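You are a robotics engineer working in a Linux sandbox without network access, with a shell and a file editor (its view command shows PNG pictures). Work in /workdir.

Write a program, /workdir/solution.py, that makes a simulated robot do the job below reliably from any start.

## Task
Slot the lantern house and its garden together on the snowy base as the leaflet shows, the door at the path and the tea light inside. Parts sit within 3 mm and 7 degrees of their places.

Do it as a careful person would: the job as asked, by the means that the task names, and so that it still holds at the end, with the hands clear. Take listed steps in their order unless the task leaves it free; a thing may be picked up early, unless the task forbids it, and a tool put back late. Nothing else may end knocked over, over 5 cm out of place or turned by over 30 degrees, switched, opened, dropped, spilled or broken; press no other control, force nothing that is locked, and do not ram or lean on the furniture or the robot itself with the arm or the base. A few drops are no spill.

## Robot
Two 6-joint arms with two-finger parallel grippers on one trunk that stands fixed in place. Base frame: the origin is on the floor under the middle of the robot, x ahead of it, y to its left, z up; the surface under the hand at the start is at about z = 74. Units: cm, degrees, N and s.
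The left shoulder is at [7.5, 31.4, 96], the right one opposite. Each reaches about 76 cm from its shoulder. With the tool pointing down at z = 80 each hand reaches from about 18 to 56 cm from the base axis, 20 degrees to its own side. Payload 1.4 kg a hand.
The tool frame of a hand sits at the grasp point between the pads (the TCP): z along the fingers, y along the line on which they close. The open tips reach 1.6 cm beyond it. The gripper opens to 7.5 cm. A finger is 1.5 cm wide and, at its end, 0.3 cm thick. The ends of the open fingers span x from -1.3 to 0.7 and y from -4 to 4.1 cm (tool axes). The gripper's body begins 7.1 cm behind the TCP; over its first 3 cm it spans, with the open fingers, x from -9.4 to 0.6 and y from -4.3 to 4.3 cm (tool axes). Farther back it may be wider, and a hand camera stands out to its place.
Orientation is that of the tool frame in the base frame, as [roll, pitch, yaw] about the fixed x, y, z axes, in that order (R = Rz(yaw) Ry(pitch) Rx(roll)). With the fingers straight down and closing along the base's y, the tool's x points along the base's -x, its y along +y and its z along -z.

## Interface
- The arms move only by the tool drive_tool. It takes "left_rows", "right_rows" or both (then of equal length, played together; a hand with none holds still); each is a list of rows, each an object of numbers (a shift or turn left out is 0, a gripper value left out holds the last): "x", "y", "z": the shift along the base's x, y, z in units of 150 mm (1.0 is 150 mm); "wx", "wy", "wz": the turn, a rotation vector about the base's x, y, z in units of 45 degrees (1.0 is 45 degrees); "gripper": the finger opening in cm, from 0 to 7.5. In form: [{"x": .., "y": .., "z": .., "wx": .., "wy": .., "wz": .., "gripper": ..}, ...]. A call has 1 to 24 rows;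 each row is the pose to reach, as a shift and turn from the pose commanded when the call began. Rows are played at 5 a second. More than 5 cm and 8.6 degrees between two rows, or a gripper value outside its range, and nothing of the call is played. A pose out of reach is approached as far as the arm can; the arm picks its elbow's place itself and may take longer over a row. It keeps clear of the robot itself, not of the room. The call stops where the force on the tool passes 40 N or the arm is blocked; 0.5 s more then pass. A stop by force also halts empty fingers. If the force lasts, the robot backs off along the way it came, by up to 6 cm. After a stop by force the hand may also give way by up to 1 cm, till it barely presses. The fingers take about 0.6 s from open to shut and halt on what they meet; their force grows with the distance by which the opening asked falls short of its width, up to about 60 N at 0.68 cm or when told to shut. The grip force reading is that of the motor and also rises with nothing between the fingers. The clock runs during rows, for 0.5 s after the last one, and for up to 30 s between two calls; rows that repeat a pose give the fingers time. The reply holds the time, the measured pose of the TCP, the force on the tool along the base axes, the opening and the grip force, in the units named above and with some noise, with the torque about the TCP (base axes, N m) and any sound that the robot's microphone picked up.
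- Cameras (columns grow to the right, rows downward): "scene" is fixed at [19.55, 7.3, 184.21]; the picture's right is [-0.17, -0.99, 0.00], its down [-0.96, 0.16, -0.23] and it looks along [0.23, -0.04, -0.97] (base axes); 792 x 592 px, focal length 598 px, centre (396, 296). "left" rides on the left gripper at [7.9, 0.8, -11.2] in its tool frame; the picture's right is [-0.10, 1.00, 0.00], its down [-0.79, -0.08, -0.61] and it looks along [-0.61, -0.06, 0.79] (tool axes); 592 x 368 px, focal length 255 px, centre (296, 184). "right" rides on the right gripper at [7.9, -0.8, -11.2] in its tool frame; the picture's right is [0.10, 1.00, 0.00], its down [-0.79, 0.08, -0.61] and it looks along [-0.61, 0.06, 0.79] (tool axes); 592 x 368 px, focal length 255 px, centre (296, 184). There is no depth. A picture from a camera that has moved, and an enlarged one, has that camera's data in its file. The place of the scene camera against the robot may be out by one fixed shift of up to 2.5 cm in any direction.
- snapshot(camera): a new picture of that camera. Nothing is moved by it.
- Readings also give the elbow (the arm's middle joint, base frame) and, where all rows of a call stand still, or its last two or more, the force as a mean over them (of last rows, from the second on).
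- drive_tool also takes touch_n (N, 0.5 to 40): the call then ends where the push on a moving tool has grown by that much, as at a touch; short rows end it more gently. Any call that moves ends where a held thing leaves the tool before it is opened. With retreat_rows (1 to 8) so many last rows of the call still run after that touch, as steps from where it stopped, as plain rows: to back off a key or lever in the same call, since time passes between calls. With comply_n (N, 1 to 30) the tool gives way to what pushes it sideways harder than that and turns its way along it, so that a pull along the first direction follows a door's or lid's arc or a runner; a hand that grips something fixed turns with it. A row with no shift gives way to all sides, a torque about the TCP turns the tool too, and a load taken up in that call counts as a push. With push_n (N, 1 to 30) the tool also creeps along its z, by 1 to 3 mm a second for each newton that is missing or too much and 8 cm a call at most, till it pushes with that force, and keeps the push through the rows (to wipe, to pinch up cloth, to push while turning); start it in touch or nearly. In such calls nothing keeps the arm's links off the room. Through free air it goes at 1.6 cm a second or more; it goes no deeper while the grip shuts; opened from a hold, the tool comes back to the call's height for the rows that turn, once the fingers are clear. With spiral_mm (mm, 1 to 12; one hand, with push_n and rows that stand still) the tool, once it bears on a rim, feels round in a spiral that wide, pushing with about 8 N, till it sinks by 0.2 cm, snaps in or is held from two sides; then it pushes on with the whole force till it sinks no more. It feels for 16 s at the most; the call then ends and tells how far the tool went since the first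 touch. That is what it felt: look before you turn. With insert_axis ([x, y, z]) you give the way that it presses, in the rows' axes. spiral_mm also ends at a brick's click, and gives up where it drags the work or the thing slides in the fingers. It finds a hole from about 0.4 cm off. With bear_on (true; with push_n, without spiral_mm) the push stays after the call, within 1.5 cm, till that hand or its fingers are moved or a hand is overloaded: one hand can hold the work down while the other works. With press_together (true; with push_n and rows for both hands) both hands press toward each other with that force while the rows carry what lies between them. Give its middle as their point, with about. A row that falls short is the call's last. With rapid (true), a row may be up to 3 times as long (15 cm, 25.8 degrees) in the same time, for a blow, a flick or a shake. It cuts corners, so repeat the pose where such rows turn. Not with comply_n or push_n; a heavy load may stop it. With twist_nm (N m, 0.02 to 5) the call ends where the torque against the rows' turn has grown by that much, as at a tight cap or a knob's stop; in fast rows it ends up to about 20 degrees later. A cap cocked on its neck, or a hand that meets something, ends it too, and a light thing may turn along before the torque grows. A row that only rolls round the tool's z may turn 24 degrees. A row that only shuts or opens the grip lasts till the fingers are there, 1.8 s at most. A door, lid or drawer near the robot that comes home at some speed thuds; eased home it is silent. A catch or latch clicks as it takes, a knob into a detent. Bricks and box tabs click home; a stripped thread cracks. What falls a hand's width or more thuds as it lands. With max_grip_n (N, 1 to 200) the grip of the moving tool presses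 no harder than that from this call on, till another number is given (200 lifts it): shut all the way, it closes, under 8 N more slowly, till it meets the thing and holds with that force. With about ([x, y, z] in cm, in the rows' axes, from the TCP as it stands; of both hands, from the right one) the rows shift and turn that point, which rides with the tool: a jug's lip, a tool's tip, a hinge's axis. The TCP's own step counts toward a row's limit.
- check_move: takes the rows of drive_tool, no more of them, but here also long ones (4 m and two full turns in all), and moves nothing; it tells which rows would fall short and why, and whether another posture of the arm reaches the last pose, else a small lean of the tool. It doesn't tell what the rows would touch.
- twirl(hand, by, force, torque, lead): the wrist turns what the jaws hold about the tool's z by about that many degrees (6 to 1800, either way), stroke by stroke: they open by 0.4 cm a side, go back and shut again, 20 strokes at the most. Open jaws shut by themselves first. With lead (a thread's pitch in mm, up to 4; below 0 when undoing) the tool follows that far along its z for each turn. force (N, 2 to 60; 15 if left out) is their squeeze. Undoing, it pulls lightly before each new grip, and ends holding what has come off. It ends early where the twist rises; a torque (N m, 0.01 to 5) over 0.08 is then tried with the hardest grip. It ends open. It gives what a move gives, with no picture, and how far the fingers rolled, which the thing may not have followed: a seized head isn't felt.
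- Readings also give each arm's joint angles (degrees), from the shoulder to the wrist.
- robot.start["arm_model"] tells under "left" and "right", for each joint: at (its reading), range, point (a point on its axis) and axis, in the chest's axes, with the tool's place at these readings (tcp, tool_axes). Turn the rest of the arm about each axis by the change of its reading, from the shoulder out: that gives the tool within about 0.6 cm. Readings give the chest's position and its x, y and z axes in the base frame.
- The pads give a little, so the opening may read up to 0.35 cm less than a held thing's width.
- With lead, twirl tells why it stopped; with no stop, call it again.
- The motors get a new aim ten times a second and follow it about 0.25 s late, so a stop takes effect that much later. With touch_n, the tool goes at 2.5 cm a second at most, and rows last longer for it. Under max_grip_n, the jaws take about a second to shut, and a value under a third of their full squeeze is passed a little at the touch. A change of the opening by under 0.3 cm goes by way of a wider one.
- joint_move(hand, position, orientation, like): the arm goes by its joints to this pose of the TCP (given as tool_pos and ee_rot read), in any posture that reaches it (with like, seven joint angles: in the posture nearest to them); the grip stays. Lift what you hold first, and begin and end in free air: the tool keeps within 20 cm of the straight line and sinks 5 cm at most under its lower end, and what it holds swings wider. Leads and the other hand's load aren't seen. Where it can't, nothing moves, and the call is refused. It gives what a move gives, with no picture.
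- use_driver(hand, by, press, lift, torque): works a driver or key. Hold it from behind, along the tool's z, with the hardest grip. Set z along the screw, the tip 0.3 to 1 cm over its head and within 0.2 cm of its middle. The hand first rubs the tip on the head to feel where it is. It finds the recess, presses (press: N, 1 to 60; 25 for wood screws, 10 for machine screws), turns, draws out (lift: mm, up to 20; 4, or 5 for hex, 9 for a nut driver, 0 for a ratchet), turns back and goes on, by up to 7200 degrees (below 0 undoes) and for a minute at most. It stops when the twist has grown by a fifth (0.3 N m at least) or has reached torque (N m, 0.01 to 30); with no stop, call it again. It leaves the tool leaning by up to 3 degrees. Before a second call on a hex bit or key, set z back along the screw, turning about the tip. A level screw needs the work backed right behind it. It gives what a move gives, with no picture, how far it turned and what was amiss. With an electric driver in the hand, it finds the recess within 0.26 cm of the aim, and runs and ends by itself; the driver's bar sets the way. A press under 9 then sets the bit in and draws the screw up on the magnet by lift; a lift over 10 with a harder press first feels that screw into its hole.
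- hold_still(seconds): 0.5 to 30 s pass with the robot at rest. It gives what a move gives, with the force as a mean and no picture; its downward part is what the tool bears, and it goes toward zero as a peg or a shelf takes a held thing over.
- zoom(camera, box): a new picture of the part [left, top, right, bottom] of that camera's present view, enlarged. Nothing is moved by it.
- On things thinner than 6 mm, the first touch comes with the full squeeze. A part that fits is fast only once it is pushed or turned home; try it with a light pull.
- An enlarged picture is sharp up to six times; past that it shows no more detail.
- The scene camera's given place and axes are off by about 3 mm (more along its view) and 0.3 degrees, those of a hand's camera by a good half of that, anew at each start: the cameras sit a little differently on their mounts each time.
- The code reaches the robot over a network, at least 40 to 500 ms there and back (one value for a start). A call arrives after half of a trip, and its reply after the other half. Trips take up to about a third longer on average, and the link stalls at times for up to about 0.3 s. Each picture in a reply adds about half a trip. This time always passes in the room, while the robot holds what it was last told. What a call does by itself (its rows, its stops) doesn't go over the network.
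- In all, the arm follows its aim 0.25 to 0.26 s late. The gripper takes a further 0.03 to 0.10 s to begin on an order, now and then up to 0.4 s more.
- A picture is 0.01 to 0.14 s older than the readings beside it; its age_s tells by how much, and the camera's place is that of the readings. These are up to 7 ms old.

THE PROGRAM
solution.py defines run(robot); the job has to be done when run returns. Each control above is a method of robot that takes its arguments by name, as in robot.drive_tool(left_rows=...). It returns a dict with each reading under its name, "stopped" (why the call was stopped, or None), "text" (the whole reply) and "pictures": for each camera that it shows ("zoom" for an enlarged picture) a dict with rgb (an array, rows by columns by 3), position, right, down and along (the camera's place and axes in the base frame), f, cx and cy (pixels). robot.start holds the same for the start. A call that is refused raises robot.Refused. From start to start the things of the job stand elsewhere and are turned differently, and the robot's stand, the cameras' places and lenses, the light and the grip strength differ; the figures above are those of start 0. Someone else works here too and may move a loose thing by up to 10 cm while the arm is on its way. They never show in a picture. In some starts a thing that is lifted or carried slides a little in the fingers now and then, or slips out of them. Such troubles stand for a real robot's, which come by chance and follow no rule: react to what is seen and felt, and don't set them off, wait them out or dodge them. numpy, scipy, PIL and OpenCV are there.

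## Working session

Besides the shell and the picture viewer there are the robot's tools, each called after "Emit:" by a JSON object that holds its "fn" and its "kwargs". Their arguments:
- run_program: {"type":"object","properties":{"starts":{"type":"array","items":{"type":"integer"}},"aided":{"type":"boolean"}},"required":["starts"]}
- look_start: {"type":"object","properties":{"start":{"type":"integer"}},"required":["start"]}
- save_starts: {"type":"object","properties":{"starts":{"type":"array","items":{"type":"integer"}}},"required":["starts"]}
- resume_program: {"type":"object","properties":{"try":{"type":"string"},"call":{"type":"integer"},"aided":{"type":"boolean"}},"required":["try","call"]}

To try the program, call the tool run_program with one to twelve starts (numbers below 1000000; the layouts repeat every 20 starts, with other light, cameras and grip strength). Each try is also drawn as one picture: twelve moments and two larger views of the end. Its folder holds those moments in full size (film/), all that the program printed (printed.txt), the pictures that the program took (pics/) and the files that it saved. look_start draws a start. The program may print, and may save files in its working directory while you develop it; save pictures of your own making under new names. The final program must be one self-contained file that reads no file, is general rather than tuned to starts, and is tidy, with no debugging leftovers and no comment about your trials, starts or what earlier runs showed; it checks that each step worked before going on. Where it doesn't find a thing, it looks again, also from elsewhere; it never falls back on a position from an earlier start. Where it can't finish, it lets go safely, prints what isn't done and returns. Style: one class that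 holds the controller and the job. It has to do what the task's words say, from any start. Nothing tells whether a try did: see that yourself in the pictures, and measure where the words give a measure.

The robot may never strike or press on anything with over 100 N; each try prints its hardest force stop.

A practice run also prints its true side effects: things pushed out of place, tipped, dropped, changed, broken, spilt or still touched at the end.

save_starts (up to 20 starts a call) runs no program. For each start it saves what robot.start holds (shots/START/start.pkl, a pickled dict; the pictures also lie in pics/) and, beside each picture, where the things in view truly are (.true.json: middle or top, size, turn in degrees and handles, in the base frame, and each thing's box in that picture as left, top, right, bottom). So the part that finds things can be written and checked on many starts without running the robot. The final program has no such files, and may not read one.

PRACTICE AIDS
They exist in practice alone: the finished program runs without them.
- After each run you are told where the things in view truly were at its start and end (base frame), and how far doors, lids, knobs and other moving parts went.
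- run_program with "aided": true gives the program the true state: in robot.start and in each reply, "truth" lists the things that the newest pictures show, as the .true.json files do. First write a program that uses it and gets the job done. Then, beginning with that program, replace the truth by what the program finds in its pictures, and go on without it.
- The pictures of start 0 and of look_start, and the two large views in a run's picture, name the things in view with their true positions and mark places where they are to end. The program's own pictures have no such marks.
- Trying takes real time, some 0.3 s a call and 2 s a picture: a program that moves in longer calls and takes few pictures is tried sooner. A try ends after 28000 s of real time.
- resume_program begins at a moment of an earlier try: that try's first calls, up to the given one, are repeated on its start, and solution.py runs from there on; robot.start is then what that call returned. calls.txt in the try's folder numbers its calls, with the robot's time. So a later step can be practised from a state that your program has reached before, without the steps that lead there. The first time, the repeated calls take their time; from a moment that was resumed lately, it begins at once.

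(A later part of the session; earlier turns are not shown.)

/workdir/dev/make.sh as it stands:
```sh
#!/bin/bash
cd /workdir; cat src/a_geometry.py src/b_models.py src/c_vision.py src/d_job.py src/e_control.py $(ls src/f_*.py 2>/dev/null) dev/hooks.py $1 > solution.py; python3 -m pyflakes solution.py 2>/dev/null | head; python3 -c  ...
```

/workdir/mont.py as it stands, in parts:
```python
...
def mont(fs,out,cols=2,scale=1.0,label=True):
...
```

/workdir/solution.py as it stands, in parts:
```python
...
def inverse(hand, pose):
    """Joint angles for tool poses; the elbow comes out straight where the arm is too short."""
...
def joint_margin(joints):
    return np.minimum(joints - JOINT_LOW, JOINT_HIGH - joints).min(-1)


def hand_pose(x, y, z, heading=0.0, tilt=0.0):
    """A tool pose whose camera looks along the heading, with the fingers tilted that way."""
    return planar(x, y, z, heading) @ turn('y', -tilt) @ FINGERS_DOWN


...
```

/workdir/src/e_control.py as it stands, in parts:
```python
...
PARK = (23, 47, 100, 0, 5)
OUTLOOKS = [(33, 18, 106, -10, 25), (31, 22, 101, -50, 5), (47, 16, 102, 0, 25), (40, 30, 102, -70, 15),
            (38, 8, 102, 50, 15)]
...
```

```bash
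cd /workdir; cat src/e_control.py dev/hooks.py dev/run_survey.py
```

```text
# ------------------------------------------------------------------------------- the controller

# What is unknown of each arm: its joints' zeros, their passing play, and the pose of its shoulder.
JOINT_ZEROS, JOINT_PLAY = [1.5, 1.0, 1.5, 3.5, 2.0, 2.0], [0.12, 0.12, 0.18, 0.25, 0.25, 0.15]
SHOULDER_POSE, STAND_POSE, JITTER = [1.2, 0.4, 0.6, 0.4, 0.9, 0.1], [3.0, 3.0, 3.0], np.repeat([0.03, 0.08], 3)
# Hand poses in the robot's frame, for the left side: x, y, z, heading, tilt.
PARK = (23, 47, 100, 0, 5)
OUTLOOKS = [(33, 18, 106, -10, 25), (31, 22, 101, -50, 5), (47, 16, 102, 0, 25), (40, 30, 102, -70, 15),
            (38, 8, 102, 50, 15)]
GRIP_FORCE, FIT, NO_WAY = 35, 0.5, 1e3


class Builder:
    """Holds the robot, what is known of the things around it, and the job."""

    def __init__(self, robot):
        self.robot, self.reply = robot, robot.start
        self.errors = np.zeros(39)
        self.doubt = np.diag(np.square(STAND_POSE + 2 * (JOINT_ZEROS + JOINT_PLAY + SHOULDER_POSE)))
        self.board, self.trunk = thing('board', board_shape()), thing('trunk', trunk_shape())
        self.leaflet = thing('leaflet', leaflet_shape(), shift(20, 0, TABLE_Z))
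        self.parts = {item.name: item for item in make_parts()}
        self.base = self.parts['base']
        self.arms = [self.make_arm(hand, 3 + 18 * i) for i, hand in enumerate(SIDE)]
        self.done = []
        self.update_arms()

    def make_arm(self, hand, first):
        tool = thing(hand + ' hand', hand_shape())
        mount = inv(self.reading(hand)) @ camera_pose(self.reply['pictures'][hand])
        return Record(hand=hand, first=first, tool=tool, mount=mount, camera=thing('camera', None, mount, tool),
                      fingers=[thing('finger', finger_shape(side), parent=tool) for side in (1, -1)],
                      command=self.reading(hand), read=self.reading(hand), gap=0.0, load=None, parked=False)

    # ---- where the hands truly are

    def reading(self, hand):
        pose = shift(*self.reply[hand + '_tool_pos'])
        pose[:3, :3] = Rotation.from_euler('xyz', self.reply[hand + '_ee_rot'], degrees=True).as_matrix()
        return pose

    @staticmethod
    def arm_errors(arm, errors):
        """The true place of the arm's foot, and what is to be added to its joint readings."""
        own = errors[..., arm.first:arm.first + 18]
        shoulder = shift(SHOULDER_X, SIDE[arm.hand] * SHOULDER_Y, SHOULDER_Z)
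        stand = planar(errors[..., 0], errors[..., 1], -BOARD_OVER_FLOOR, errors[..., 2])
        return stand @ shoulder @ from_vector(own[..., 12:]) @ inv(shoulder), own[..., :6] + own[..., 6:12]

    def true_pose(self, arm, joints, errors=None):
        foot, offsets = self.arm_errors(arm, self.errors if errors is None else errors)
        return foot @ forward(arm.hand, joints + offsets)

    def joints_for(self, arm, poses):
        foot, offsets = self.arm_errors(arm, self.errors)
        return inverse(arm.hand, inv(foot) @ poses) - offsets

    def margin(self, arm, poses):
        """Degrees to spare in the joints at these poses."""
        joints = self.joints_for(arm, poses)
        true_elbow = joints[..., 2] + self.arm_errors(arm, self.errors)[1][2]
        return np.minimum(joint_margin(joints), true_elbow - JOINT_LOW[2])

    def aim(self, arm):
        return self.true_pose(arm, inverse(arm.hand, arm.command))

    def update_arms(self):
        self.trunk.pose = planar(*self.errors[:2], -BOARD_OVER_FLOOR, self.errors[2])
        for arm in self.arms:
            arm.gap = self.reply[arm.hand + '_finger_gap']
            arm.tool.pose = self.true_pose(arm, inverse(arm.hand, arm.read))
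            for finger, side in zip(arm.fingers, (1, -1)):
                finger.pose = shift(y=side * arm.gap / 2)

    def sensitivity(self, arm):
        """The predicted pose of the hand and its derivative by the errors."""
        steps = np.vstack([np.zeros(39), np.eye(39) * 0.01])
        poses = self.true_pose(arm, inverse(arm.hand, arm.read), self.errors + steps)
        return poses[0], to_vector(inv(poses[0]) @ poses[1:]).T / 0.01

    def hand_freedom(self, arm):
        slope = self.sensitivity(arm)[1]
        return freedom(arm.tool, 1.3 * np.hypot(np.sqrt(np.diag(slope @ self.doubt @ slope.T)), JITTER))

    def learn(self, arm, covariance):
        """Corrects the arm's errors by the pose in which the hand has just been seen (a Kalman step)."""
        before = self.errors
        for _ in range(3):
            predicted, slope = self.sensitivity(arm)
            miss = to_vector(inv(predicted) @ arm.tool.pose) + slope @ (self.errors - before)
            gain = self.doubt @ slope.T @ np.linalg.inv(slope @ self.doubt @ slope.T + covariance + np.diag(JITTER ** 2))
            self.errors = before + gain @ miss
        self.doubt = self.doubt - gain @ slope @ self.doubt

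    def forget_play(self, arm, distance):
        play, keep = np.arange(arm.first + 6, arm.first + 12), np.ones(39)
        keep[play] = np.exp(-0.1 - distance / 12)
        self.errors, self.doubt = self.errors * keep, self.doubt * np.outer(keep, keep)
        self.doubt[play, play] += (1 - keep[play] ** 2) * np.square(JOINT_PLAY)

    # ---- moving

    def call(self, arm, rows, **options):
        self.reply = self.robot.drive_tool(**{arm.hand + '_rows': rows}, **options)
        for each in self.arms:
            each.read = self.reading(each.hand)
        self.update_arms()
        return self.reply['stopped']

    def play(self, arm, joints, **options):
        """Drives through these joint angles, one row each. Returns why it stopped, if it did."""
        commands = forward(arm.hand, joints)
        self.forget_play(arm, apart(arm.command, commands[-1])[0])
        arm.parked = False
        for chunk in np.array_split(commands, (len(commands) + 23) // 24):
            steps = np.c_[(chunk - arm.command)[:, :3, 3] / 15, to_vector(chunk @ inv(arm.command))[:, 3:] / 45]
            stopped = self.call(arm, [dict(zip(('x', 'y', 'z', 'wx', 'wy', 'wz'), row)) for row in steps.tolist()], **options)
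            arm.command = arm.read if stopped or 'out of reach' in self.reply['text'] else chunk[-1]
            if stopped:
                return stopped
        return None

    def move(self, arm, goal, step=1.0, **options):
        """Goes straight to a true pose, by that many cm a row."""
        start = self.aim(arm)
        joints = self.joints_for(arm, between(start, goal, row_shares(start, goal, step, 3 * step)))
        return self.play(arm, joints.clip(JOINT_LOW, JOINT_HIGH), **options)

    def swing(self, arm, goal):
        """Goes evenly in the joints to these angles."""
        fine = np.linspace(inverse(arm.hand, arm.command), goal, 21)
        poses = forward(arm.hand, fine)
        distance, angle = apart(poses[:-1], poses[1:])
        count = int(np.ceil(20 * max(distance.max() / 3.0, angle.max() / 7.5, 1e-3)))
        return self.play(arm, np.linspace(fine[0], goal, count + 1)[1:])

    def set_fingers(self, arm, opening, force=GRIP_FORCE):
        return self.call(arm, [{'gripper': float(min(opening, 7.5))}], max_grip_n=force)

    def things(self):
        hands = [piece for arm in self.arms for piece in [arm.tool] + arm.fingers]
        return hands + [item for item in self.parts.values() if item.known] + [self.board, self.leaflet, self.trunk]

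    def obstacles(self, arm, *besides):
        return [item for item in self.things()
                if not rides_on(item, arm.tool) and not any(item is other for other in besides)]

    @staticmethod
    def room(bodies, others):
        """The least gap between the bodies, each a shape with a series of poses, and the others or the table."""
        gaps = [apply(poses, model.corners)[..., 2].min(1) - TABLE_Z for model, poses in bodies]
        gaps += [clearance(model, poses, other.shape, world(other)) for model, poses in bodies for other in others]
        return np.min(gaps, 0)

    @staticmethod
    def hand_bodies(arm, poses, gap):
        return [(arm.tool.shape, poses)] + [(finger.shape, poses @ shift(y=side * gap / 2))
                                            for finger, side in zip(arm.fingers, (1, -1))]

    def moving_bodies(self, arm, poses):
        load = [(arm.load.shape, poses @ arm.load.pose)] if arm.load else []
        return self.hand_bodies(arm, poses, arm.gap) + load

    def travel(self, arm, goal):
        """Takes the hand to a true pose over everything in the way. Returns why it stopped, if it did."""
        for other in self.arms:
            if other is not arm:
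                self.park(other)
        ends = np.array([self.aim(arm), goal])
        lowest = np.min([apply(poses, model.corners)[..., 2].min(1) for model, poses in self.moving_bodies(arm, ends)], 0)
        distance, angle = apart(*ends)
        best = (-np.inf, None)
        for level in ((0,) if distance < 3 and angle < 15 else ()) + (10.5, 14.5, 18, 22):
            over = self.joints_for(arm, raised(ends, np.maximum(level - lowest, 0))).clip(JOINT_LOW + 1, JOINT_HIGH - 1)
            corners = np.array([inverse(arm.hand, arm.command), *over, self.joints_for(arm, goal)])
            poses = self.true_pose(arm, np.vstack([np.linspace(a, b, count) for a, b, count
                                                   in zip(corners, corners[1:], (6, 30, 6))]))
            gaps = self.room(self.moving_bodies(arm, poses), self.obstacles(arm))
            need = np.minimum(np.minimum(*[gap + 0.15 * apart(end, poses)[0] for gap, end in zip(gaps[[0, -1]], ends)]), 1.8)
            best = max(best, ((gaps - need).min(), corners), key=lambda trial: trial[0])
            if best[0] > -0.3:
                break
        if best[0] < -1.5:
            raise RuntimeError(f'the {arm.hand} hand has no free way')
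        for before, corner in zip(best[1], best[1][1:]):
            stopped = abs(corner - before).max() > 0.3 and self.swing(arm, corner)
            if stopped:
                return stopped
        return None

    def own_side(self, arm, x, y, z, heading, tilt):
        return hand_pose(x, SIDE[arm.hand] * y, z, SIDE[arm.hand] * heading, tilt)

    def park(self, arm):
        if not arm.parked:
            arm.parked = True
            self.travel(arm, self.true_pose(arm, inverse(arm.hand, self.own_side(arm, *PARK))))
            arm.parked = True

    # ---- looking

    def picture(self, arm, box=None):
        if box is not None:
            return make_view(self.robot.zoom(camera=arm.hand, box=box)['pictures']['zoom'], arm.camera)
        picture = self.robot.snapshot(camera=arm.hand)['pictures'][arm.hand]
        arm.read = camera_pose(picture) @ inv(arm.mount)
        self.update_arms()
        return make_view(picture, arm.camera)

    def fit_camera(self, arm):
        """Finds how the camera sits on the hand, from the outline of the fingers."""
        self.set_fingers(arm, 7.5)
        wide = self.picture(arm)
        views = [wide, self.picture(arm, zoom_box(wide, apply(arm.tool.pose, [(0, -5, 1.6), (0, 5, 1.6)])))]
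        things, free = [arm.tool] + arm.fingers, freedom(arm.camera, [0.25] * 3 + [0.2] * 3)
        search(wide, things, arm.fingers, free, 1000)
        refine(views, things, arm.fingers, [free], (8, 4, 3))

    def landmarks(self):
        return [self.board] + [item for item in self.parts.values() if item.known]

    def look(self, arm, loose=(), close_up=None):
        """Takes pictures and fits the hand's pose, and that of the loose things, to them. Returns the views."""
        views = [self.picture(arm)]
        if close_up is not None:
            views.append(self.picture(arm, zoom_box(views[0], close_up)))
        self.register(arm, views, [self.freedom_of(item) for item in loose])
        return views

    def register(self, arm, views, freedoms):
        things, wanted, hand = self.things(), self.landmarks(), self.hand_freedom(arm)
        if hand.spread[3:].max() > 0.8:
            search(views[0], things, wanted, hand, 3000)
        covariance = refine(views[:1], things, wanted, [hand] + freedoms, (8, 4))
        if len(views) > 1:
            covariance = refine(views, things, wanted, [hand] + freedoms, (8, 4))
        agreed = sum(item.share * item.amount for item in wanted)
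        if agreed < 0.55 * sum(item.amount for item in wanted) and self.board.share < 0.6 or agreed < 30:
            self.update_arms()
            return False
        self.learn(arm, covariance[:6, :6])
        return True

    def freedom_of(self, item):
        if any(item is arm.load for arm in self.arms):
            return freedom(item, [0.1, 0.05, 0.1, 1.0, 1.5, 1.0], world(item.parent) @ shift(z=1.2))
        if item is self.base:
            return upright_freedom(item, 0.2, 0, 0, 0.7)
        if item.name in RACKS and tilt_of(world(item)) < 20:
            return freedom(item, [0.1, 0.05, 0.1 if item.parent else 0.02, 2.0, 0.5, 1.0])
        return upright_freedom(item, 0.3, 0.15, 2.0, 3.0)

    def on_table(self, points):
        ahead = apply(inv(self.trunk.pose), points)[:, 0]
        before_leaflet = apply(inv(self.leaflet.pose), points)
        return ((ahead > 18.5) & (abs(points[:, 0]) < 35) & (abs(points[:, 1]) < 48)
                & ((before_leaflet[:, 0] < 0.5) | (abs(before_leaflet[:, 1]) > 21)))

    def detect(self, arm, view, item):
        """Searches the present view for a thing whose place is not known."""
        item.known, item.parent = False, None
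        others = self.things()
        blind = [other for other in others if other.shape and not any(other is mark for mark in self.landmarks())]
        for spot in sightings(view, others, item, blind, self.on_table):
            item.pose, views = lying(item, spot, 0, item.rests[0]), [view]
            if item is not self.base:
                reach = 0.8 * max(item.shape.high - item.shape.low)
                views.append(self.picture(arm, zoom_box(view, middle(item) + reach * np.r_[np.eye(3), -np.eye(3)], 5)))
            recognise(views, others + [item], item, spot)
            if item.share > 0.55 and item.amount > 25:
                item.known = True
                return True
        return False

    def outlooks(self):
        """Visits the places from which the table can be seen, and gives the arm and its view at each."""
        for place in OUTLOOKS:
            for arm in self.arms:
                self.travel(arm, self.true_pose(arm, inverse(arm.hand, self.own_side(arm, *place))))
                view = self.picture(arm)
                if self.register(arm, [view], [self.freedom_of(self.base)] if self.base.known else []):
                    yield arm, view

    def find_board(self):
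        """Sets the world's frame by the board, and finds the leaflet behind it."""
        for arm in self.arms:
            joints = inverse(arm.hand, arm.command)
            self.swing(arm, np.r_[inverse(arm.hand, self.own_side(arm, *PARK))[0], joints[1:]])
            self.swing(arm, inverse(arm.hand, self.own_side(arm, *PARK)))
            arm.parked = True
        for place in OUTLOOKS:
            for arm in self.arms:
                self.swing(arm, inverse(arm.hand, self.own_side(arm, *place)))
                view = self.picture(arm)
                stand = inv(board_sighting(view)) @ self.trunk.pose
                self.errors[:3] = *stand[:2, 3], yaw_of(stand)
                self.update_arms()
                self.fit_camera(arm)
                if self.register(arm, [view], []):
                    search(view, self.things(), [self.leaflet], freedom(self.leaflet, [2.5, 4, 0, 0, 0, 8]), 2000)
                    refine([view], self.things(), [self.leaflet], [freedom(self.leaflet, [1, 1, 0, 0, 0, 2])])
                    return arm, view
                self.swing(arm, inverse(arm.hand, self.own_side(arm, *PARK)))
        raise RuntimeError('the board was not found')

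    def survey(self):
        first, view = self.find_board()
        for item in self.parts.values():
            if not item.known:
                self.detect(first, view, item)
        for arm in self.arms:
            if arm is not first:
                self.fit_camera(arm)
        for count, (arm, view) in enumerate(self.outlooks()):
            for item in self.parts.values():
                if not item.known:
                    self.detect(arm, view, item)
            if count >= 3 and all(item.known for item in self.parts.values()):
                return

# ---- dev hooks
import time, pickle, json, os, traceback
np.set_printoptions(precision=2,suppress=True,linewidth=220)
TRUTH={}
class Tap:
    def __init__(s,r): s.r=r; s.start=r.start; s.Refused=r.Refused; s.n=0; s.pics=0; s.note(r.start)
    def note(s,rep):
        if rep.get('truth'):
            seen={}
            for t in rep['truth']: seen.setdefault(t['name'],[]).append(t)
            TRUTH.update(seen)
        if 'clock' in rep: s.clock=rep['clock']
    def __getattr__(s,k):
        f=getattr(s.r,k)
        def g(**kw):
            rep=f(**kw); s.n+=1; s.pics+=k in('snapshot','zoom'); s.note(rep)
            if k=='drive_tool':
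                extra=[l for l in rep['text'].split('\n') if l.strip() and not l.startswith(('left_','right_','chest','clock')) and 'joints allow' not in l]
                if extra or rep['stopped']: log('   !',rep['stopped'],extra)
            return rep
        return g
LOG=open('log.txt','w'); T0=time.time(); TAP=None
def log(*a): print('%4.0f c%d'%(time.time()-T0,TAP.n if TAP else 0),*a,file=LOG,flush=True)
def overlay(view,things,wanted,k=1,spacing=5):
    s=edge_samples(view,things,wanted,spacing)
    im=cv2.resize(np.clip(view.rgb,0,255).astype(np.uint8),None,fx=k,fy=k,interpolation=cv2.INTER_CUBIC)
    if len(s.owner):
        off,mer=edge_peaks(view,s,4); good=((mer>0.25)&(abs(off)<1+np.hypot(.7,.012*view.f/s.depth)[:,None])).any(1)
        for p,g in zip(s.pixels,good): cv2.circle(im,tuple(int(v) for v in np.round((p*k-0.5)*16)),14,(0,255,0) if g else (255,0,255),-1,cv2.LINE_AA,4)
    return im
def dump(b,views,tag,extra=()):
    th=b.things()+[e for e in extra if not e.known]; want=[t for t in th if t is not b.trunk and 'hand' not in t.name]
    im=np.hstack([overlay(v,th,want,1.5) for v in views])
    cv2.imwrite('o%03d_%s.jpg'%(TAP.n,tag.replace(' ','_')),im[...,::-1],[1,88])
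def state(b,views,tag):
    d={k:v for k,v in vars(b).items() if k not in('robot','reply')}; d['reply']={k:v for k,v in b.reply.items() if k not in('pictures',)}
    vs=[Record(camera=v.camera,f=v.f,centre=v.centre,rgb=v.rgb.astype(np.uint8)) for v in views]
    import gzip; pickle.dump((d,vs,dict(TRUTH)),gzip.open('s%03d_%s.pk'%(TAP.n,tag.replace(' ','_')),'wb',1))
KEY={'base':'snowy base','tea light':'battery tea light','roof':'folded roof','fence':'picket fence','gable':'gable wall','tabbed half':'tabbed tree half','pointed half':'pointed tree half','leaflet':'lantern house leaflet'}
BOARD={}
def truth_frame(robot):
    tr=robot.start.get('truth')
    if not tr: return
    g=lambda n:[t for t in tr if n in t['name']]
    b=g('board')[0]; yaw=b['yaw']+90
    if g('door') and len(g('gable'))==2:
        v=np.array(g('door')[0]['centre'][:2])-np.mean([t['centre'][:2] for t in g('gable')],0); yaw=np.degrees(np.arctan2(v[1],v[0])-np.arctan2(40.6,-3))
    BOARD['pose']=planar(*b['centre'][:2],74.9,yaw)
def versus(item):
    if not BOARD: return ''
    n=item.name.replace('first ','').replace('second ',''); L=TRUTH.get(KEY.get(n,n),[])
    if not L: return 'no truth'
    c=middle(item); P=apply(inv(BOARD['pose']),[t['centre'] for t in L]); i=norm(P-c,axis=1).argmin(); t=L[i]
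    return 'err %s yaw %.1f/%.1f tilt %.1f/%s'%(c-P[i],yaw_of(world(item)),wrap(t['yaw']-yaw_of(BOARD['pose'])),tilt_of(world(item)),t['tilt'])
def patch(name,after):
    f=getattr(Builder,name)
    def g(self,*a,**k):
        t=time.time(); r=f(self,*a,**k); after(self,r,time.time()-t,*a,**k); return r
    setattr(Builder,name,g)
_reg=Builder.register
def register(self,arm,views,freedoms):
    t=time.time(); p=arm.tool.pose.copy(); sp=self.hand_freedom(arm).spread
    if SAVE: state(self,views,'reg')
    r=_reg(self,arm,views,freedoms)
    log('  reg',arm.hand,r,to_vector(inv(p)@arm.tool.pose),'sp %.2f %.2f'%(sp[:3].max(),sp[3:].max()),'board %.2f/%d'%(self.board.share,self.board.amount),'%.1fs'%(time.time()-t))
    for f in freedoms: log('      ',f.item.name,'%.2f/%d'%(f.item.share,f.item.amount),to_vector(inv(f.expected)@f.item.pose@f.pivot),versus(f.item))
    dump(self,views,'reg'); return r
Builder.register=register
_rec=recognise
def recognise(views,things,item,spot):
    t=time.time()
    if SAVE: state(B,views,'rec_'+item.name)
    _rec(views,things,item,spot); log('  recognise',item.name,spot,'%.2f/%d'%(item.share,item.amount),versus(item),'%.1fs'%(time.time()-t)); dump(B,views,'rec_'+item.name,[item])
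patch('fit_camera',lambda s,r,t,arm:log('camera',arm.hand,to_vector(arm.camera.pose@inv(arm.mount)),[round(f.share,2) for f in arm.fingers]))
SAVE=True
def begin(robot):
    global TAP,B
    truth_frame(robot); TAP=Tap(robot); B=Builder(TAP); return B
def run(robot):
    b=begin(robot)
    try: b.survey()
    except Exception: log(traceback.format_exc()); print('EXC')
    for it in list(b.parts.values())[-4:]+[b.leaflet]: log('END',it.name,getattr(it,'known',1),'%.2f'%it.share,versus(it))
    if BOARD: log('stand',b.errors[:3],to_vector(inv(BOARD['pose']))[[0,1,5]])
    log('errors',b.errors[3:21],b.errors[21:]); state(b,[],'end')
```

```bash
cd /workdir; python3 - <<'E'
import re
s=open('src/e_control.py').read()
s=s.replace("(38, 8, 102, 50, 15)]","(38, 8, 102, 40, 25)]")
open('src/e_control.py','w').write(s)
E
dev/make.sh dev/run_survey.py; cd /tmp; python3 - <<'E'
import sys; sys.path.insert(0,'/workdir')
from solution import *
for p in OUTLOOKS+[PARK]:
    j=inverse('left',hand_pose(*p)); print(p,j,joint_margin(j))
E
```

```text
(33, 18, 106, -10, 25) [25.54 -5.52 92.23 69.1  96.5  14.15] 18.903513746810404
(31, 22, 101, -50, 5) [ 20.86   2.51  94.54  78.58  87.57 -29.04] 9.424701528898225
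(47, 16, 102, 0, 25) [20.24 24.42 66.36 65.59 98.41 18.48] 22.41357579848426
(40, 30, 102, -70, 15) [ -0.09  14.45  77.89  82.45  75.92 -69.44] 5.547886834966505
(38, 8, 102, 40, 25) [ 38.92  24.75  64.5   85.62 114.5   77.8 ] 2.375279624226735
(23, 47, 100, 0, 5) [-40.46  -3.13 102.42  76.9   86.76 -40.35] 11.101963787578029
```

View /workdir/start0/pics/000_scene.png

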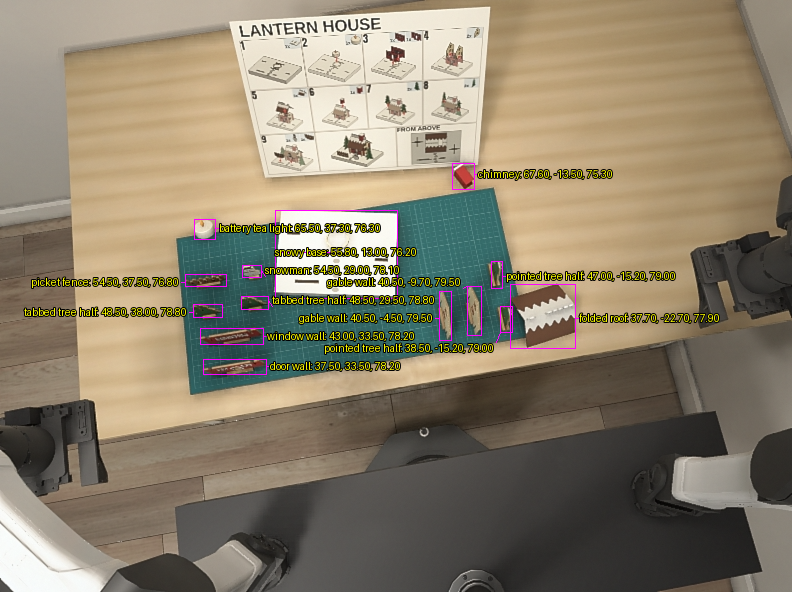

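Emit:
{"fn": "run_program", "kwargs": {"starts": [0,3,7,12], "aided": true}}

```text
start 0: the program crashed; ended at 0 s after 0 calls; force stops 0; side effects: none; picture: runs/008_start0/film.png
truly, at the start (base frame, cm): snowy base middle [55.8, 13.0, 76.2], turned -102.0 degrees; battery tea light middle [65.5, 37.3, 76.3], turned -38.0 degrees; door wall middle [37.5, 33.5, 78.2], turned -90.0 degrees; window wall middle [43.0, 33.5, 78.2], turned -90.0 degrees; gable wall middle [40.5, -4.5, 79.5], turned 0.0 degrees; gable wall middle [40.5, -9.7, 79.5], turned 0.0 degrees; folded roof middle [37.7, -22.7, 77.9], turned 98.0 degrees; chimney middle [67.6, -13.5, 75.3], turned -64.0 degrees; tabbed tree half middle [48.5, 38.0, 78.8], turned -90.0 degrees; pointed tree half middle [38.5, -15.2, 79.0], turned 0.0 degrees; tabbed tree half middle [48.5, 29.5, 78.8], turned -90.0 degrees; pointed tree half middle [47.0, -15.2, 79.0], turned 0.0 degrees; picket fence middle [54.5, 37.5, 76.8], turned -90.0 degrees; snowman middle [54.5, 29.0, 78.1], turned -90.0 degrees
truly, at the end (base frame, cm): snowy base middle [55.8, 13.0, 76.2], turned -102.0 degrees; battery tea light middle [65.5, 37.3, 76.3], turned -38.0 degrees; door wall middle [37.5, 33.5, 78.2], turned -90.0 degrees; window wall middle [43.0, 33.5, 78.2], turned -90.0 degrees; gable wall middle [40.5, -4.5, 79.5], turned 0.0 degrees; gable wall middle [40.5, -9.7, 79.5], turned 0.0 degrees; folded roof middle [37.7, -22.7, 77.9], turned 98.0 degrees; chimney middle [67.6, -13.5, 75.3], turned -64.0 degrees; tabbed tree half middle [48.5, 38.0, 78.8], turned -90.0 degrees; pointed tree half middle [38.5, -15.2, 79.0], turned 0.0 degrees; tabbed tree half middle [48.5, 29.5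, 78.8], turned -90.0 degrees; pointed tree half middle [47.0, -15.2, 79.0], turned 0.0 degrees; picket fence middle [54.5, 37.5, 76.8], turned -90.0 degrees; snowman middle [54.5, 29.0, 78.1], turned -90.0 degrees
Traceback (most recent call last):
  File "solution.py", line 1239, in run
    b=begin(robot)
  File "solution.py", line 1237, in begin
    truth_frame(robot); TAP=Tap(robot); B=Builder(TAP); return B
    ~~~~~~~~~~~^^^^^^^
  File "solution.py", line 1204, in truth_frame
    b=g('board')[0]; yaw=b['yaw']+90
      ~~~~~~~~~~^^^
IndexError: list index out of range

start 3: the program ran to its end; ended at 73 s after 35 calls; force stops 0; side effects: none; picture: runs/008_start3/film.png
truly, at the start (base frame, cm): snowy base middle [34.0, 11.0, 76.2], turned -3.0 degrees; battery tea light middle [50.1, 25.7, 76.2], turned 94.0 degrees; door wall middle [21.6, 29.0, 78.2], turned -88.0 degrees; window wall middle [27.1, 29.2, 78.2], turned -88.0 degrees; gable wall middle [25.9, -8.9, 79.5], turned 2.0 degrees; gable wall middle [26.0, -14.1, 79.5], turned 2.0 degrees; folded roof middle [33.2, -27.3, 77.9], turned 160.0 degrees; chimney middle [42.8, -14.1, 76.9], turned -20.0 degrees; tabbed tree half middle [32.5, 33.8, 78.8], turned -88.0 degrees; pointed tree half middle [24.2, -19.6, 79.0], turned 2.0 degrees; tabbed tree half middle [32.7, 25.4, 78.8], turned -88.0 degrees; pointed tree half middle [32.7, -19.4, 79.0], turned 2.0 degrees; picket fence middle [38.5, 33.5, 76.8], turned -88.0 degrees; snowman middle [38.8, 25.1, 78.1], turned -88.0 degrees; teal project board middle [34.3, 7.9, 74.9], turned -88.0 degrees; lantern house leaflet middle [65.6, 1.5, 87.3], turned -88.0 degrees
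truly, at the end (base frame, cm): snowy base middle [34.0, 11.0, 76.2], turned -3.0 degrees; battery tea light middle [50.1, 25.7, 76.2], turned 94.0 degrees; door wall middle [21.6, 29.0, 78.2], turned -88.0 degrees; window wall middle [27.1, 29.2, 78.2], turned -88.0 degrees; gable wall middle [25.9, -8.9, 79.5], turned 2.0 degrees; gable wall middle [26.0, -14.1, 79.5], turned 2.0 degrees; folded roof middle [33.2, -27.3, 77.9], turned 160.0 degrees; chimney middle [42.8, -14.1, 76.9], turned -20.0 degrees; tabbed tree half middle [32.5, 33.8, 78.8], turned -88.0 degrees; pointed tree half middle [24.2, -19.6, 79.0], turned 2.0 degrees; tabbed tree half middle [32.7, 25.4, 78.8], turned -88.0 degrees; pointed tree half middle [32.7, -19.4, 79.0], turned 2.0 degrees; picket fence middle [38.5, 33.5, 76.8], turned -88.0 degrees; snowman middle [38.8, 25.1, 78.1], turned -88.0 degrees; teal project board middle [34.3, 7.9, 74.9], turned -88.0 degrees

start 7: the program ran to its end; ended at 92 s after 46 calls; force stops 0; side effects: none; picture: runs/008_start7/film.png
truly, at the start (base frame, cm): snowy base middle [45.7, 12.8, 76.2], turned 96.0 degrees; battery tea light middle [51.3, 34.7, 76.6], turned 57.0 degrees; door wall middle [27.5, 33.5, 78.2], turned -90.0 degrees; window wall middle [33.0, 33.5, 78.2], turned -90.0 degrees; gable wall middle [30.5, -4.5, 79.5], turned 0.0 degrees; gable wall middle [30.5, -9.7, 79.5], turned 0.0 degrees; folded roof middle [31.6, -23.9, 77.9], turned -164.0 degrees; chimney middle [43.8, -26.7, 76.0], turned -129.0 degrees; tabbed tree half middle [38.5, 38.0, 78.8], turned -90.0 degrees; pointed tree half middle [28.5, -15.2, 79.0], turned 0.0 degrees; tabbed tree half middle [38.5, 29.5, 78.8],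 turned -90.0 degrees; pointed tree half middle [37.0, -15.2, 79.0], turned 0.0 degrees; picket fence middle [44.5, 37.5, 76.8], turned -90.0 degrees; snowman middle [44.5, 29.0, 78.1], turned -90.0 degrees; teal project board middle [39.5, 12.0, 74.9], turned -90.0 degrees
truly, at the end (base frame, cm): snowy base middle [45.7, 12.8, 76.2], turned 96.0 degrees; battery tea light middle [51.3, 34.7, 76.6], turned 57.0 degrees; door wall middle [27.5, 33.5, 78.2], turned -90.0 degrees; window wall middle [33.0, 33.5, 78.2], turned -90.0 degrees; gable wall middle [30.5, -4.5, 79.5], turned 0.0 degrees; gable wall middle [30.5, -9.7, 79.5], turned 0.0 degrees; folded roof middle [31.6, -23.9, 77.9], turned -164.0 degrees; chimney middle [43.8, -26.7, 76.0], turned -129.0 degrees; tabbed tree half middle [38.5, 38.0, 78.8], turned -90.0 degrees; pointed tree half middle [28.5, -15.2, 79.0], turned 0.0 degrees; tabbed tree half middle [38.5, 29.5, 78.8], turned -90.0 degrees; pointed tree half middle [37.0, -15.2, 79.0], turned 0.0 degrees; picket fence middle [44.5, 37.5, 76.8], turned -90.0 degrees; snowman middle [44.5, 29.0, 78.1], turned -90.0 degrees; teal project board middle [39.5, 12.0, 74.9], turned -90.0 degrees

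start 12: the program ran to its end; ended at 103 s after 42 calls; force stops 0; side effects: none; picture: runs/008_start12/film.png
truly, at the start (base frame, cm): snowy base middle [35.5, 0.3, 76.2], turned 172.0 degrees; battery tea light middle [52.9, 18.5, 76.6], turned 173.0 degrees; door wall middle [28.8, 27.0, 78.2], turned -95.0 degrees; window wall middle [34.3, 26.6, 78.2], turned -95.0 degrees; gable wall middle [28.6, -11.1, 79.5], turned -5.0 degrees; gable wall middle [28.1, -16.3, 79.5], turned -5.0 degrees; folded roof middle [45.8, -18.6, 78.3], turned -95.0 degrees; chimney middle [24.6, -29.3, 75.3], turned 174.0 degrees; tabbed tree half middle [40.2, 30.6, 78.8], turned -95.0 degrees; pointed tree half middle [25.7, -21.6, 79.0], turned -5.0 degrees; tabbed tree half middle [39.4, 22.1, 78.8], turned -95.0 degrees; pointed tree half middle [34.1, -22.3, 79.0], turned -5.0 degrees; picket fence middle [46.1, 29.6, 76.8], turned -95.0 degrees; snowman middle [45.4, 21.1, 78.1], turned -95.0 degrees; teal project board middle [38.9, 4.6, 74.9], turned -95.0 degrees; lantern house leaflet middle [71.7, -2.4, 87.3], turned -94.0 degrees
truly, at the end (base frame, cm): snowy base middle [35.5, 0.3, 76.2], turned 172.0 degrees; battery tea light middle [52.9, 18.5, 76.6], turned 173.0 degrees; door wall middle [28.8, 27.0, 78.2], turned -95.0 degrees; window wall middle [34.3, 26.6, 78.2], turned -95.0 degrees; gable wall middle [28.6, -11.1, 79.5], turned -5.0 degrees; gable wall middle [28.1, -16.3, 79.5], turned -5.0 degrees; folded roof middle [45.8, -18.6, 78.3], turned -95.0 degrees; chimney middle [24.6, -29.3, 75.3], turned 174.0 degrees; tabbed tree half middle [40.2, 30.6, 78.8], turned -95.0 degrees; pointed tree half middle [25.7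, -21.6, 79.0], turned -5.0 degrees; tabbed tree half middle [39.4, 22.1, 78.8], turned -95.0 degrees; pointed tree half middle [34.1, -22.3, 79.0], turned -5.0 degrees; picket fence middle [46.1, 29.6, 76.8], turned -95.0 degrees; snowman middle [45.4, 21.1, 78.1], turned -95.0 degrees; teal project board middle [38.9, 4.6, 74.9], turned -95.0 degrees; lantern house leaflet middle [71.7, -2.4, 87.3], turned -94.0 degrees
```

```bash
cd /workdir; for s in 3 7 12; do echo == $s; cut -c1-220 runs/008_start$s/log.txt; done; ls runs/008_start3
```

```text
== 3
  19 c9 camera left [ 0.01 -0.03 -0.22 -0.03  0.27 -0.12] [np.float64(0.83), np.float64(0.78)]
  22 c9   reg left False [0. 0. 0. 0. 0. 0.] sp 4.62 5.11 board 0.19/667 2.2s
  35 c15 camera right [-0.12  0.13  0.03 -0.12  0.13  0.12] [np.float64(0.84), np.float64(0.81)]
  36 c15   reg right True [ 0.69 -0.55  0.34 -0.32 -1.27  0.06] sp 4.62 5.13 board 0.55/346 1.6s
  39 c15   recognise base [4.25 4.25] 0.92/156 err [-0.12 -0.43  0.21] yaw -4.3/-4.9 tilt 0.0/0 2.3s
  48 c16   recognise chimney [  7.25 -22.25] 1.00/124 err [ 0.15 -0.04 -0.37] yaw 158.4/-21.9 tilt 0.5/0 4.1s
  53 c17   recognise tea light [22.75 46.75] 0.00/84 err [ 5.39 30.2  -0.1 ] yaw -0.8/92.1 tilt 25.7/21 0.2s
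  55 c18   recognise tea light [27.25 46.25] 0.00/84 err [10.92 28.89 -0.41] yaw 3.1/92.1 tilt 3.8/21 0.2s
  57 c19   recognise tea light [14.75 16.25] 0.74/111 err [-0.3  -0.35  0.44] yaw 3.5/92.1 tilt 20.0/21 0.3s
  61 c22 camera left [-0.01 -0.03 -0.26  0.28  0.63 -0.34] [np.float64(0.86), np.float64(0.41)]
  72 c25   reg left True [ 1.4   1.02  0.39 -1.39  5.12 -3.49] sp 3.26 5.13 board 0.92/339 1.3s
  72 c25        base 0.94/118 [ 0.02  0.34 -0.    0.   -0.   -0.42] err [-0.11 -0.09  0.21] yaw -4.7/-4.9 tilt 0.0/0
  79 c26   recognise roof [  0.25 -29.75] 0.82/168 err [-0.26  1.23  0.86] yaw 155.9/158.1 tilt 5.0/6 3.8s
  94 c29   reg right True [-0.14  0.06 -0.21  0.13  0.32  0.02] sp 0.32 0.70 board 0.92/205 0.3s
  94 c29        base 0.93/144 [ 0.02 -0.18 -0.    0.   -0.    0.15] err [-0.09 -0.27  0.21] yaw -4.5/-4.9 tilt 0.0/0
 104 c32   reg left True [-0.21  0.22 -0.12  0.67 -0.69 -0.01] sp 0.27 0.79 board 0.91/374 0.4s
 104 c32        base 0.97/172 [ 0.05  0.3  -0.   -0.   -0.   -0.3 ] err [-0.04  0.03  0.21] yaw -4.8/-4.9 tilt 0.0/0
 112 c35   reg right True [-0.21 -0.07 -0.35  0.15  0.67  0.33] sp 0.25 0.70 board 0.92/386 0.4s
 112 c35        base 0.97/68 [-0.03 -0.25 -0.    0.   -0.    0.09] err [-0.07 -0.22  0.21] yaw -4.7/-4.9 tilt 0.0/0
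 112 c35 END base True 0.97 err [-0.07 -0.22  0.21] yaw -4.7/-4.9 tilt 0.0/0
 112 c35 END roof True 0.12 err [-0.26  1.23  0.86] yaw 155.9/158.1 tilt 5.0/6
 112 c35 END chimney True 0.94 err [ 0.15 -0.04 -0.37] yaw 158.4/-21.9 tilt 0.5/0
 112 c35 END tea light True 0.84 err [-0.3  -0.35  0.44] yaw 3.5/92.1 tilt 20.0/21
 112 c35 END leaflet 1 0.24 err [-0.26  0.45 -0.05] yaw 3.5/-89.9 tilt 0.0/0
 112 c35 stand [-33.9   -6.68  -2.24] [-34.54  -6.76  -1.9 ]
 112 c35 errors [-1.33  0.43  0.41  4.08 -1.41  0.9  -0.   -0.   -0.01 -0.   -0.01 -0.01  0.67 -0.07 -0.11 -0.02  0.01  0.01] [ 0.06 -0.58  0.32  0.28  0.51  1.9  -0.02  0.02 -0.06  0.06  0.02  0.09 -0.36  0.02 -0.65 -0.
== 7
  18 c9 camera left [ 0.3  -0.27 -0.2   0.13  0.04 -0.17] [np.float64(0.86), np.float64(0.86)]
  20 c9   reg left False [-0.  0.  0.  0.  0.  0.] sp 4.61 5.13 board 0.18/685 1.8s
  32 c15 camera right [-0.06 -0.06  0.11 -0.14  0.45  0.23] [np.float64(0.84), np.float64(0.82)]
  34 c15   reg right False [-0.  0.  0.  0.  0.  0.] sp 4.62 5.13 board 0.11/315 2.1s
  47 c21 camera left [ 0.32 -0.3  -0.3   0.45  0.35 -0.46] [np.float64(0.82), np.float64(0.37)]
  49 c21   reg left False [0. 0. 0. 0. 0. 0.] sp 5.14 5.08 board 0.19/469 1.9s
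  62 c27 camera right [-0.07 -0.07  0.11 -0.26  0.67  0.26] [np.float64(0.38), np.float64(0.41)]
  63 c27   reg right True [ 0.28 -0.72  0.16 -1.07  0.27  0.31] sp 5.14 5.08 board 0.76/301 1.4s
  65 c27   recognise base [ 6.75 -0.25] 0.96/68 err [-0.15 -0.14 -0.27] yaw 96.5/96.0 tilt 0.0/0 1.2s
  75 c28   recognise roof [ -7.75 -36.25] 0.77/483 err [-0.08  0.05  0.2 ] yaw -163.9/-164.0 tilt 5.0/6 4.1s
  85 c29   recognise chimney [  3.25 -38.75] 0.93/146 err [ 0.18  0.07 -0.26] yaw 51.3/-129.0 tilt 1.2/0 3.2s
  91 c30   recognise tea light [-20.25 -26.75] 0.08/156 err [-31.87 -48.47  -1.02] yaw -14.7/57.0 tilt 1.0/0 0.3s
  93 c31   recognise tea light [10.75 19.75] 0.68/35 err [-0.83 -1.88  0.31] yaw 17.8/57.0 tilt 1.7/0 0.2s
  99 c34 camera left [ 0.29 -0.28 -0.28  0.63  0.62 -0.56] [np.float64(0.86), np.float64(0.28)]
 109 c37   reg left True [-1.18 -0.27  0.74 -0.36 -0.13  4.43] sp 3.25 5.12 board 0.93/234 1.8s
 109 c37        base 0.93/134 [ 0.26  0.02  0.   -0.   -0.   -0.35] err [ 0.11 -0.12 -0.27] yaw 96.1/96.0 tilt 0.0/0
 118 c40   reg right True [ 0.11 -0.53  0.26  0.13  0.72 -0.47] sp 0.30 0.81 board 0.86/391 1.1s
 118 c40        base 0.98/128 [-0.05  0.17  0.    0.   -0.    0.09] err [ 0.06  0.05 -0.27] yaw 96.2/96.0 tilt 0.0/0
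 126 c43   reg left True [-0.1   0.04 -0.06  0.5  -0.76 -0.17] sp 0.27 0.76 board 0.93/405 0.4s
 126 c43        base 0.91/128 [ 0.03 -0.12  0.   -0.   -0.   -0.06] err [ 0.08 -0.07 -0.27] yaw 96.1/96.0 tilt 0.0/0
 133 c46   reg right True [-0.12  0.15 -0.01  0.15 -0.33  0.05] sp 0.22 0.56 board 0.87/258 0.4s
 133 c46        base 0.97/68 [-0.17  0.01  0.   -0.   -0.    0.09] err [-0.09 -0.06 -0.27] yaw 96.2/96.0 tilt 0.0/0
 133 c46 END base True 0.97 err [-0.09 -0.06 -0.27] yaw 96.2/96.0 tilt 0.0/0
 133 c46 END roof True 0.84 err [-0.08  0.05  0.2 ] yaw -163.9/-164.0 tilt 5.0/6
 133 c46 END chimney True 1.00 err [ 0.18  0.07 -0.26] yaw 51.3/-129.0 tilt 1.2/0
 133 c46 END tea light True 1.00 err [-0.83 -1.88  0.31] yaw 17.8/57.0 tilt 1.7/0
 133 c46 END leaflet 1 0.44 no truth
 133 c46 stand [-39.62 -12.25   0.33] [-39.5 -12.    0. ]
 133 c46 errors [ 0.23  0.36  0.17 -0.16  0.54 -2.64 -0.   -0.   -0.01 -0.   -0.01 -0.    0.28 -0.2  -0.05  0.16 -0.43 -0.  ] [-0.14 -0.31  0.4   1.04 -1.39 -1.66  0.04 -0.02 -0.04 -0.09 -0.12  0.05  0.54  0.22 -0.28 -0.
== 12
  20 c9 camera left [-0.13 -0.09 -0.06  0.12  0.05 -0.17] [np.float64(0.85), np.float64(0.85)]
  22 c9   reg left True [-2.34 -0.51  1.73 -1.98  2.88 -0.92] sp 4.62 5.13 board 0.61/565 1.8s
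  24 c9   recognise base [-0.25 -6.25] 0.91/164 err [-0.1   0.    0.08] yaw 176.5/176.9 tilt 0.0/0 1.6s
  33 c10   recognise roof [  4.25 -20.75] 0.88/443 err [-0.59  0.77  0.77] yaw -89.3/-90.1 tilt 0.8/0 5.1s
  39 c11   recognise tea light [11.75 15.25] 0.91/90 err [-0.01  0.02 -0.02] yaw 6.3/177.9 tilt 0.5/0 0.3s
  43 c14 camera right [-0.2  -0.03  0.13 -0.16  0.23  0.17] [np.float64(0.76), np.float64(0.82)]
  45 c15   reg left True [-0.01 -0.01 -0.01 -0.02  0.03 -0.02] sp 0.11 0.23 board 0.86/362 0.5s
  45 c15        base 0.90/160 [ 0.   -0.02  0.   -0.   -0.   -0.02] err [-0.1  -0.02  0.08] yaw 176.5/176.9 tilt 0.0/0
  54 c18   reg right True [-0.92 -0.63  1.12 -0.18  1.5  -2.64] sp 3.26 5.13 board 0.90/296 1.4s
  54 c18        base 0.90/166 [-0.02 -0.15  0.    0.   -0.    0.14] err [-0.11 -0.17  0.08] yaw 176.7/176.9 tilt 0.0/0
  62 c21   reg left True [-0.18  0.07 -0.08  0.28 -0.45 -0.17] sp 0.26 0.79 board 0.90/436 0.4s
  62 c21        base 0.99/132 [ 0.    0.15  0.   -0.   -0.   -0.08] err [-0.11 -0.02  0.08] yaw 176.6/176.9 tilt 0.0/0
  73 c24   reg right True [-0.26 -0.   -0.12  0.19  0.19  0.14] sp 0.27 0.76 board 0.85/295 0.3s
  73 c24        base 0.91/123 [ 0.02 -0.1  -0.    0.   -0.    0.1 ] err [-0.1  -0.12  0.08] yaw 176.7/176.9 tilt 0.0/0
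  86 c27   reg left True [ 0.19  0.04 -0.05 -0.31 -0.13  0.12] sp 0.33 0.53 board 0.96/166 0.2s
  86 c27        base 0.00/0 [ 0.  0. -0. -0. -0. -0.] err [-0.1  -0.12  0.08] yaw 176.7/176.9 tilt 0.0/0
  99 c30   reg right True [ 0.03  0.34 -0.1   0.11  0.2  -0.22] sp 0.34 0.55 board 0.98/106 0.2s
  99 c30        base 0.00/0 [-0.  0.  0. -0.  0. -0.] err [-0.1  -0.12  0.08] yaw 176.7/176.9 tilt 0.0/0
 109 c33   reg left True [-0.08  0.07 -0.05  0.25 -0.32 -0.07] sp 0.23 0.55 board 0.94/394 0.4s
 109 c33        base 0.97/97 [-0.05  0.05  0.   -0.   -0.   -0.15] err [-0.14 -0.07  0.08] yaw 176.5/176.9 tilt 0.0/0
 115 c36   reg right True [-0.21  0.04  0.02 -0.29 -0.36  0.24] sp 0.25 0.55 board 0.86/296 0.4s
 115 c36        base 0.94/84 [ 0.02 -0.08 -0.    0.   -0.    0.09] err [-0.12 -0.15  0.08] yaw 176.2/176.9 tilt 0.0/0
 124 c39   reg left True [-0.15  0.01 -0.03 -0.28 -0.01  0.02] sp 0.22 0.51 board 0.90/297 0.3s
 124 c39        base 0.00/0 [-0.  0.  0.  0. -0.  0.] err [-0.12 -0.15  0.08] yaw 163.4/176.9 tilt 0.0/0
 132 c42   reg right True [ 0.36  0.41  0.09  0.84 -0.55  0.06] sp 0.24 0.51 board 0.73/105 0.3s
 132 c42        base 0.00/0 [-1.10e+17  1.23e+17  2.04e+14 -1.05e-15  1.15e-15  1.25e-14] err [-6.72e+16  7.51e+16  1.24e+14] yaw 131.8/176.9 tilt 0.0/0
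 132 c42 END base True 0.00 err [-6.72e+16  7.51e+16  1.24e+14] yaw 131.8/176.9 tilt 0.0/0
 132 c42 END roof True 0.90 err [-0.59  0.77  0.77] yaw -89.3/-90.1 tilt 0.8/0
 132 c42 END chimney False 0.00 err [11.38 34.99  1.6 ] yaw 0.0/178.9 tilt 0.0/88
 132 c42 END tea light True 0.00 err [-0.01  0.02 -0.02] yaw 6.3/177.9 tilt 0.5/0
 132 c42 END leaflet 1 0.49 err [ 0.23 -0.03 -0.05] yaw 0.7/-89.1 tilt 0.0/0
 132 c42 stand [-38.02  -7.7    4.28] [-38.37  -7.88   4.86]
 132 c42 errors [-0.39  0.43  0.48  2.85 -0.06 -1.1  -0.   -0.   -0.    0.    0.    0.    0.59 -0.   -0.2  -0.02 -0.76  0.  ] [ 0.61  0.39  0.56  1.68  0.12  0.15  0.05  0.12  0.06 -0.1   0.06  0.05  0.63 -0.12 -0.36 -0.
calls.txt
film
film.png
log.txt
o009_reg.jpg
o015_rec_base.jpg
o015_reg.jpg
o016_rec_chimney.jpg
o017_rec_tea_light.jpg
o018_rec_tea_light.jpg
o019_rec_tea_light.jpg
o025_reg.jpg
o026_rec_roof.jpg
o029_reg.jpg
o032_reg.jpg
o035_reg.jpg
pics
printed.txt
s009_reg.pk
s015_rec_base.pk
s015_reg.pk
s016_rec_chimney.pk
s017_rec_tea_light.pk
s018_rec_tea_light.pk
s019_rec_tea_light.pk
s025_reg.pk
s026_rec_roof.pk
s029_reg.pk
s032_reg.pk
s035_end.pk
s035_reg.pk
solution.py
```

```bash
cd /workdir; cat mont.py; python3 - <<'E'
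from mont import mont
mont(['runs/008_start3/o009_reg.jpg','runs/008_start3/o015_reg.jpg','runs/008_start7/o009_reg.jpg','runs/008_start7/o015_reg.jpg'],'/tmp/m.png',2,1.0)
E
```

```text
import sys
from PIL import Image, ImageDraw
def mont(fs,out,cols=2,scale=1.0,label=True):
    ims=[Image.open(f).convert('RGB') if isinstance(f,str) else Image.fromarray(f) for f in fs]
    w=int(max(i.width for i in ims)*scale);h=int(max(i.height for i in ims)*scale)
    W=Image.new('RGB',(w*cols,h*((len(ims)+cols-1)//cols)))
    for i,im in enumerate(ims):
        if scale!=1: im=im.resize((int(im.width*scale),int(im.height*scale)),Image.LANCZOS)
        if label and isinstance(fs[i],str): ImageDraw.Draw(im).text((3,3),fs[i].split('/')[-1],fill=(255,0,255))
        W.paste(im,((i%cols)*w,(i//cols)*h))
    W.save(out)
if __name__=='__main__':
    mont(sys.argv[4:],sys.argv[1],int(sys.argv[2]),float(sys.argv[3]))
```

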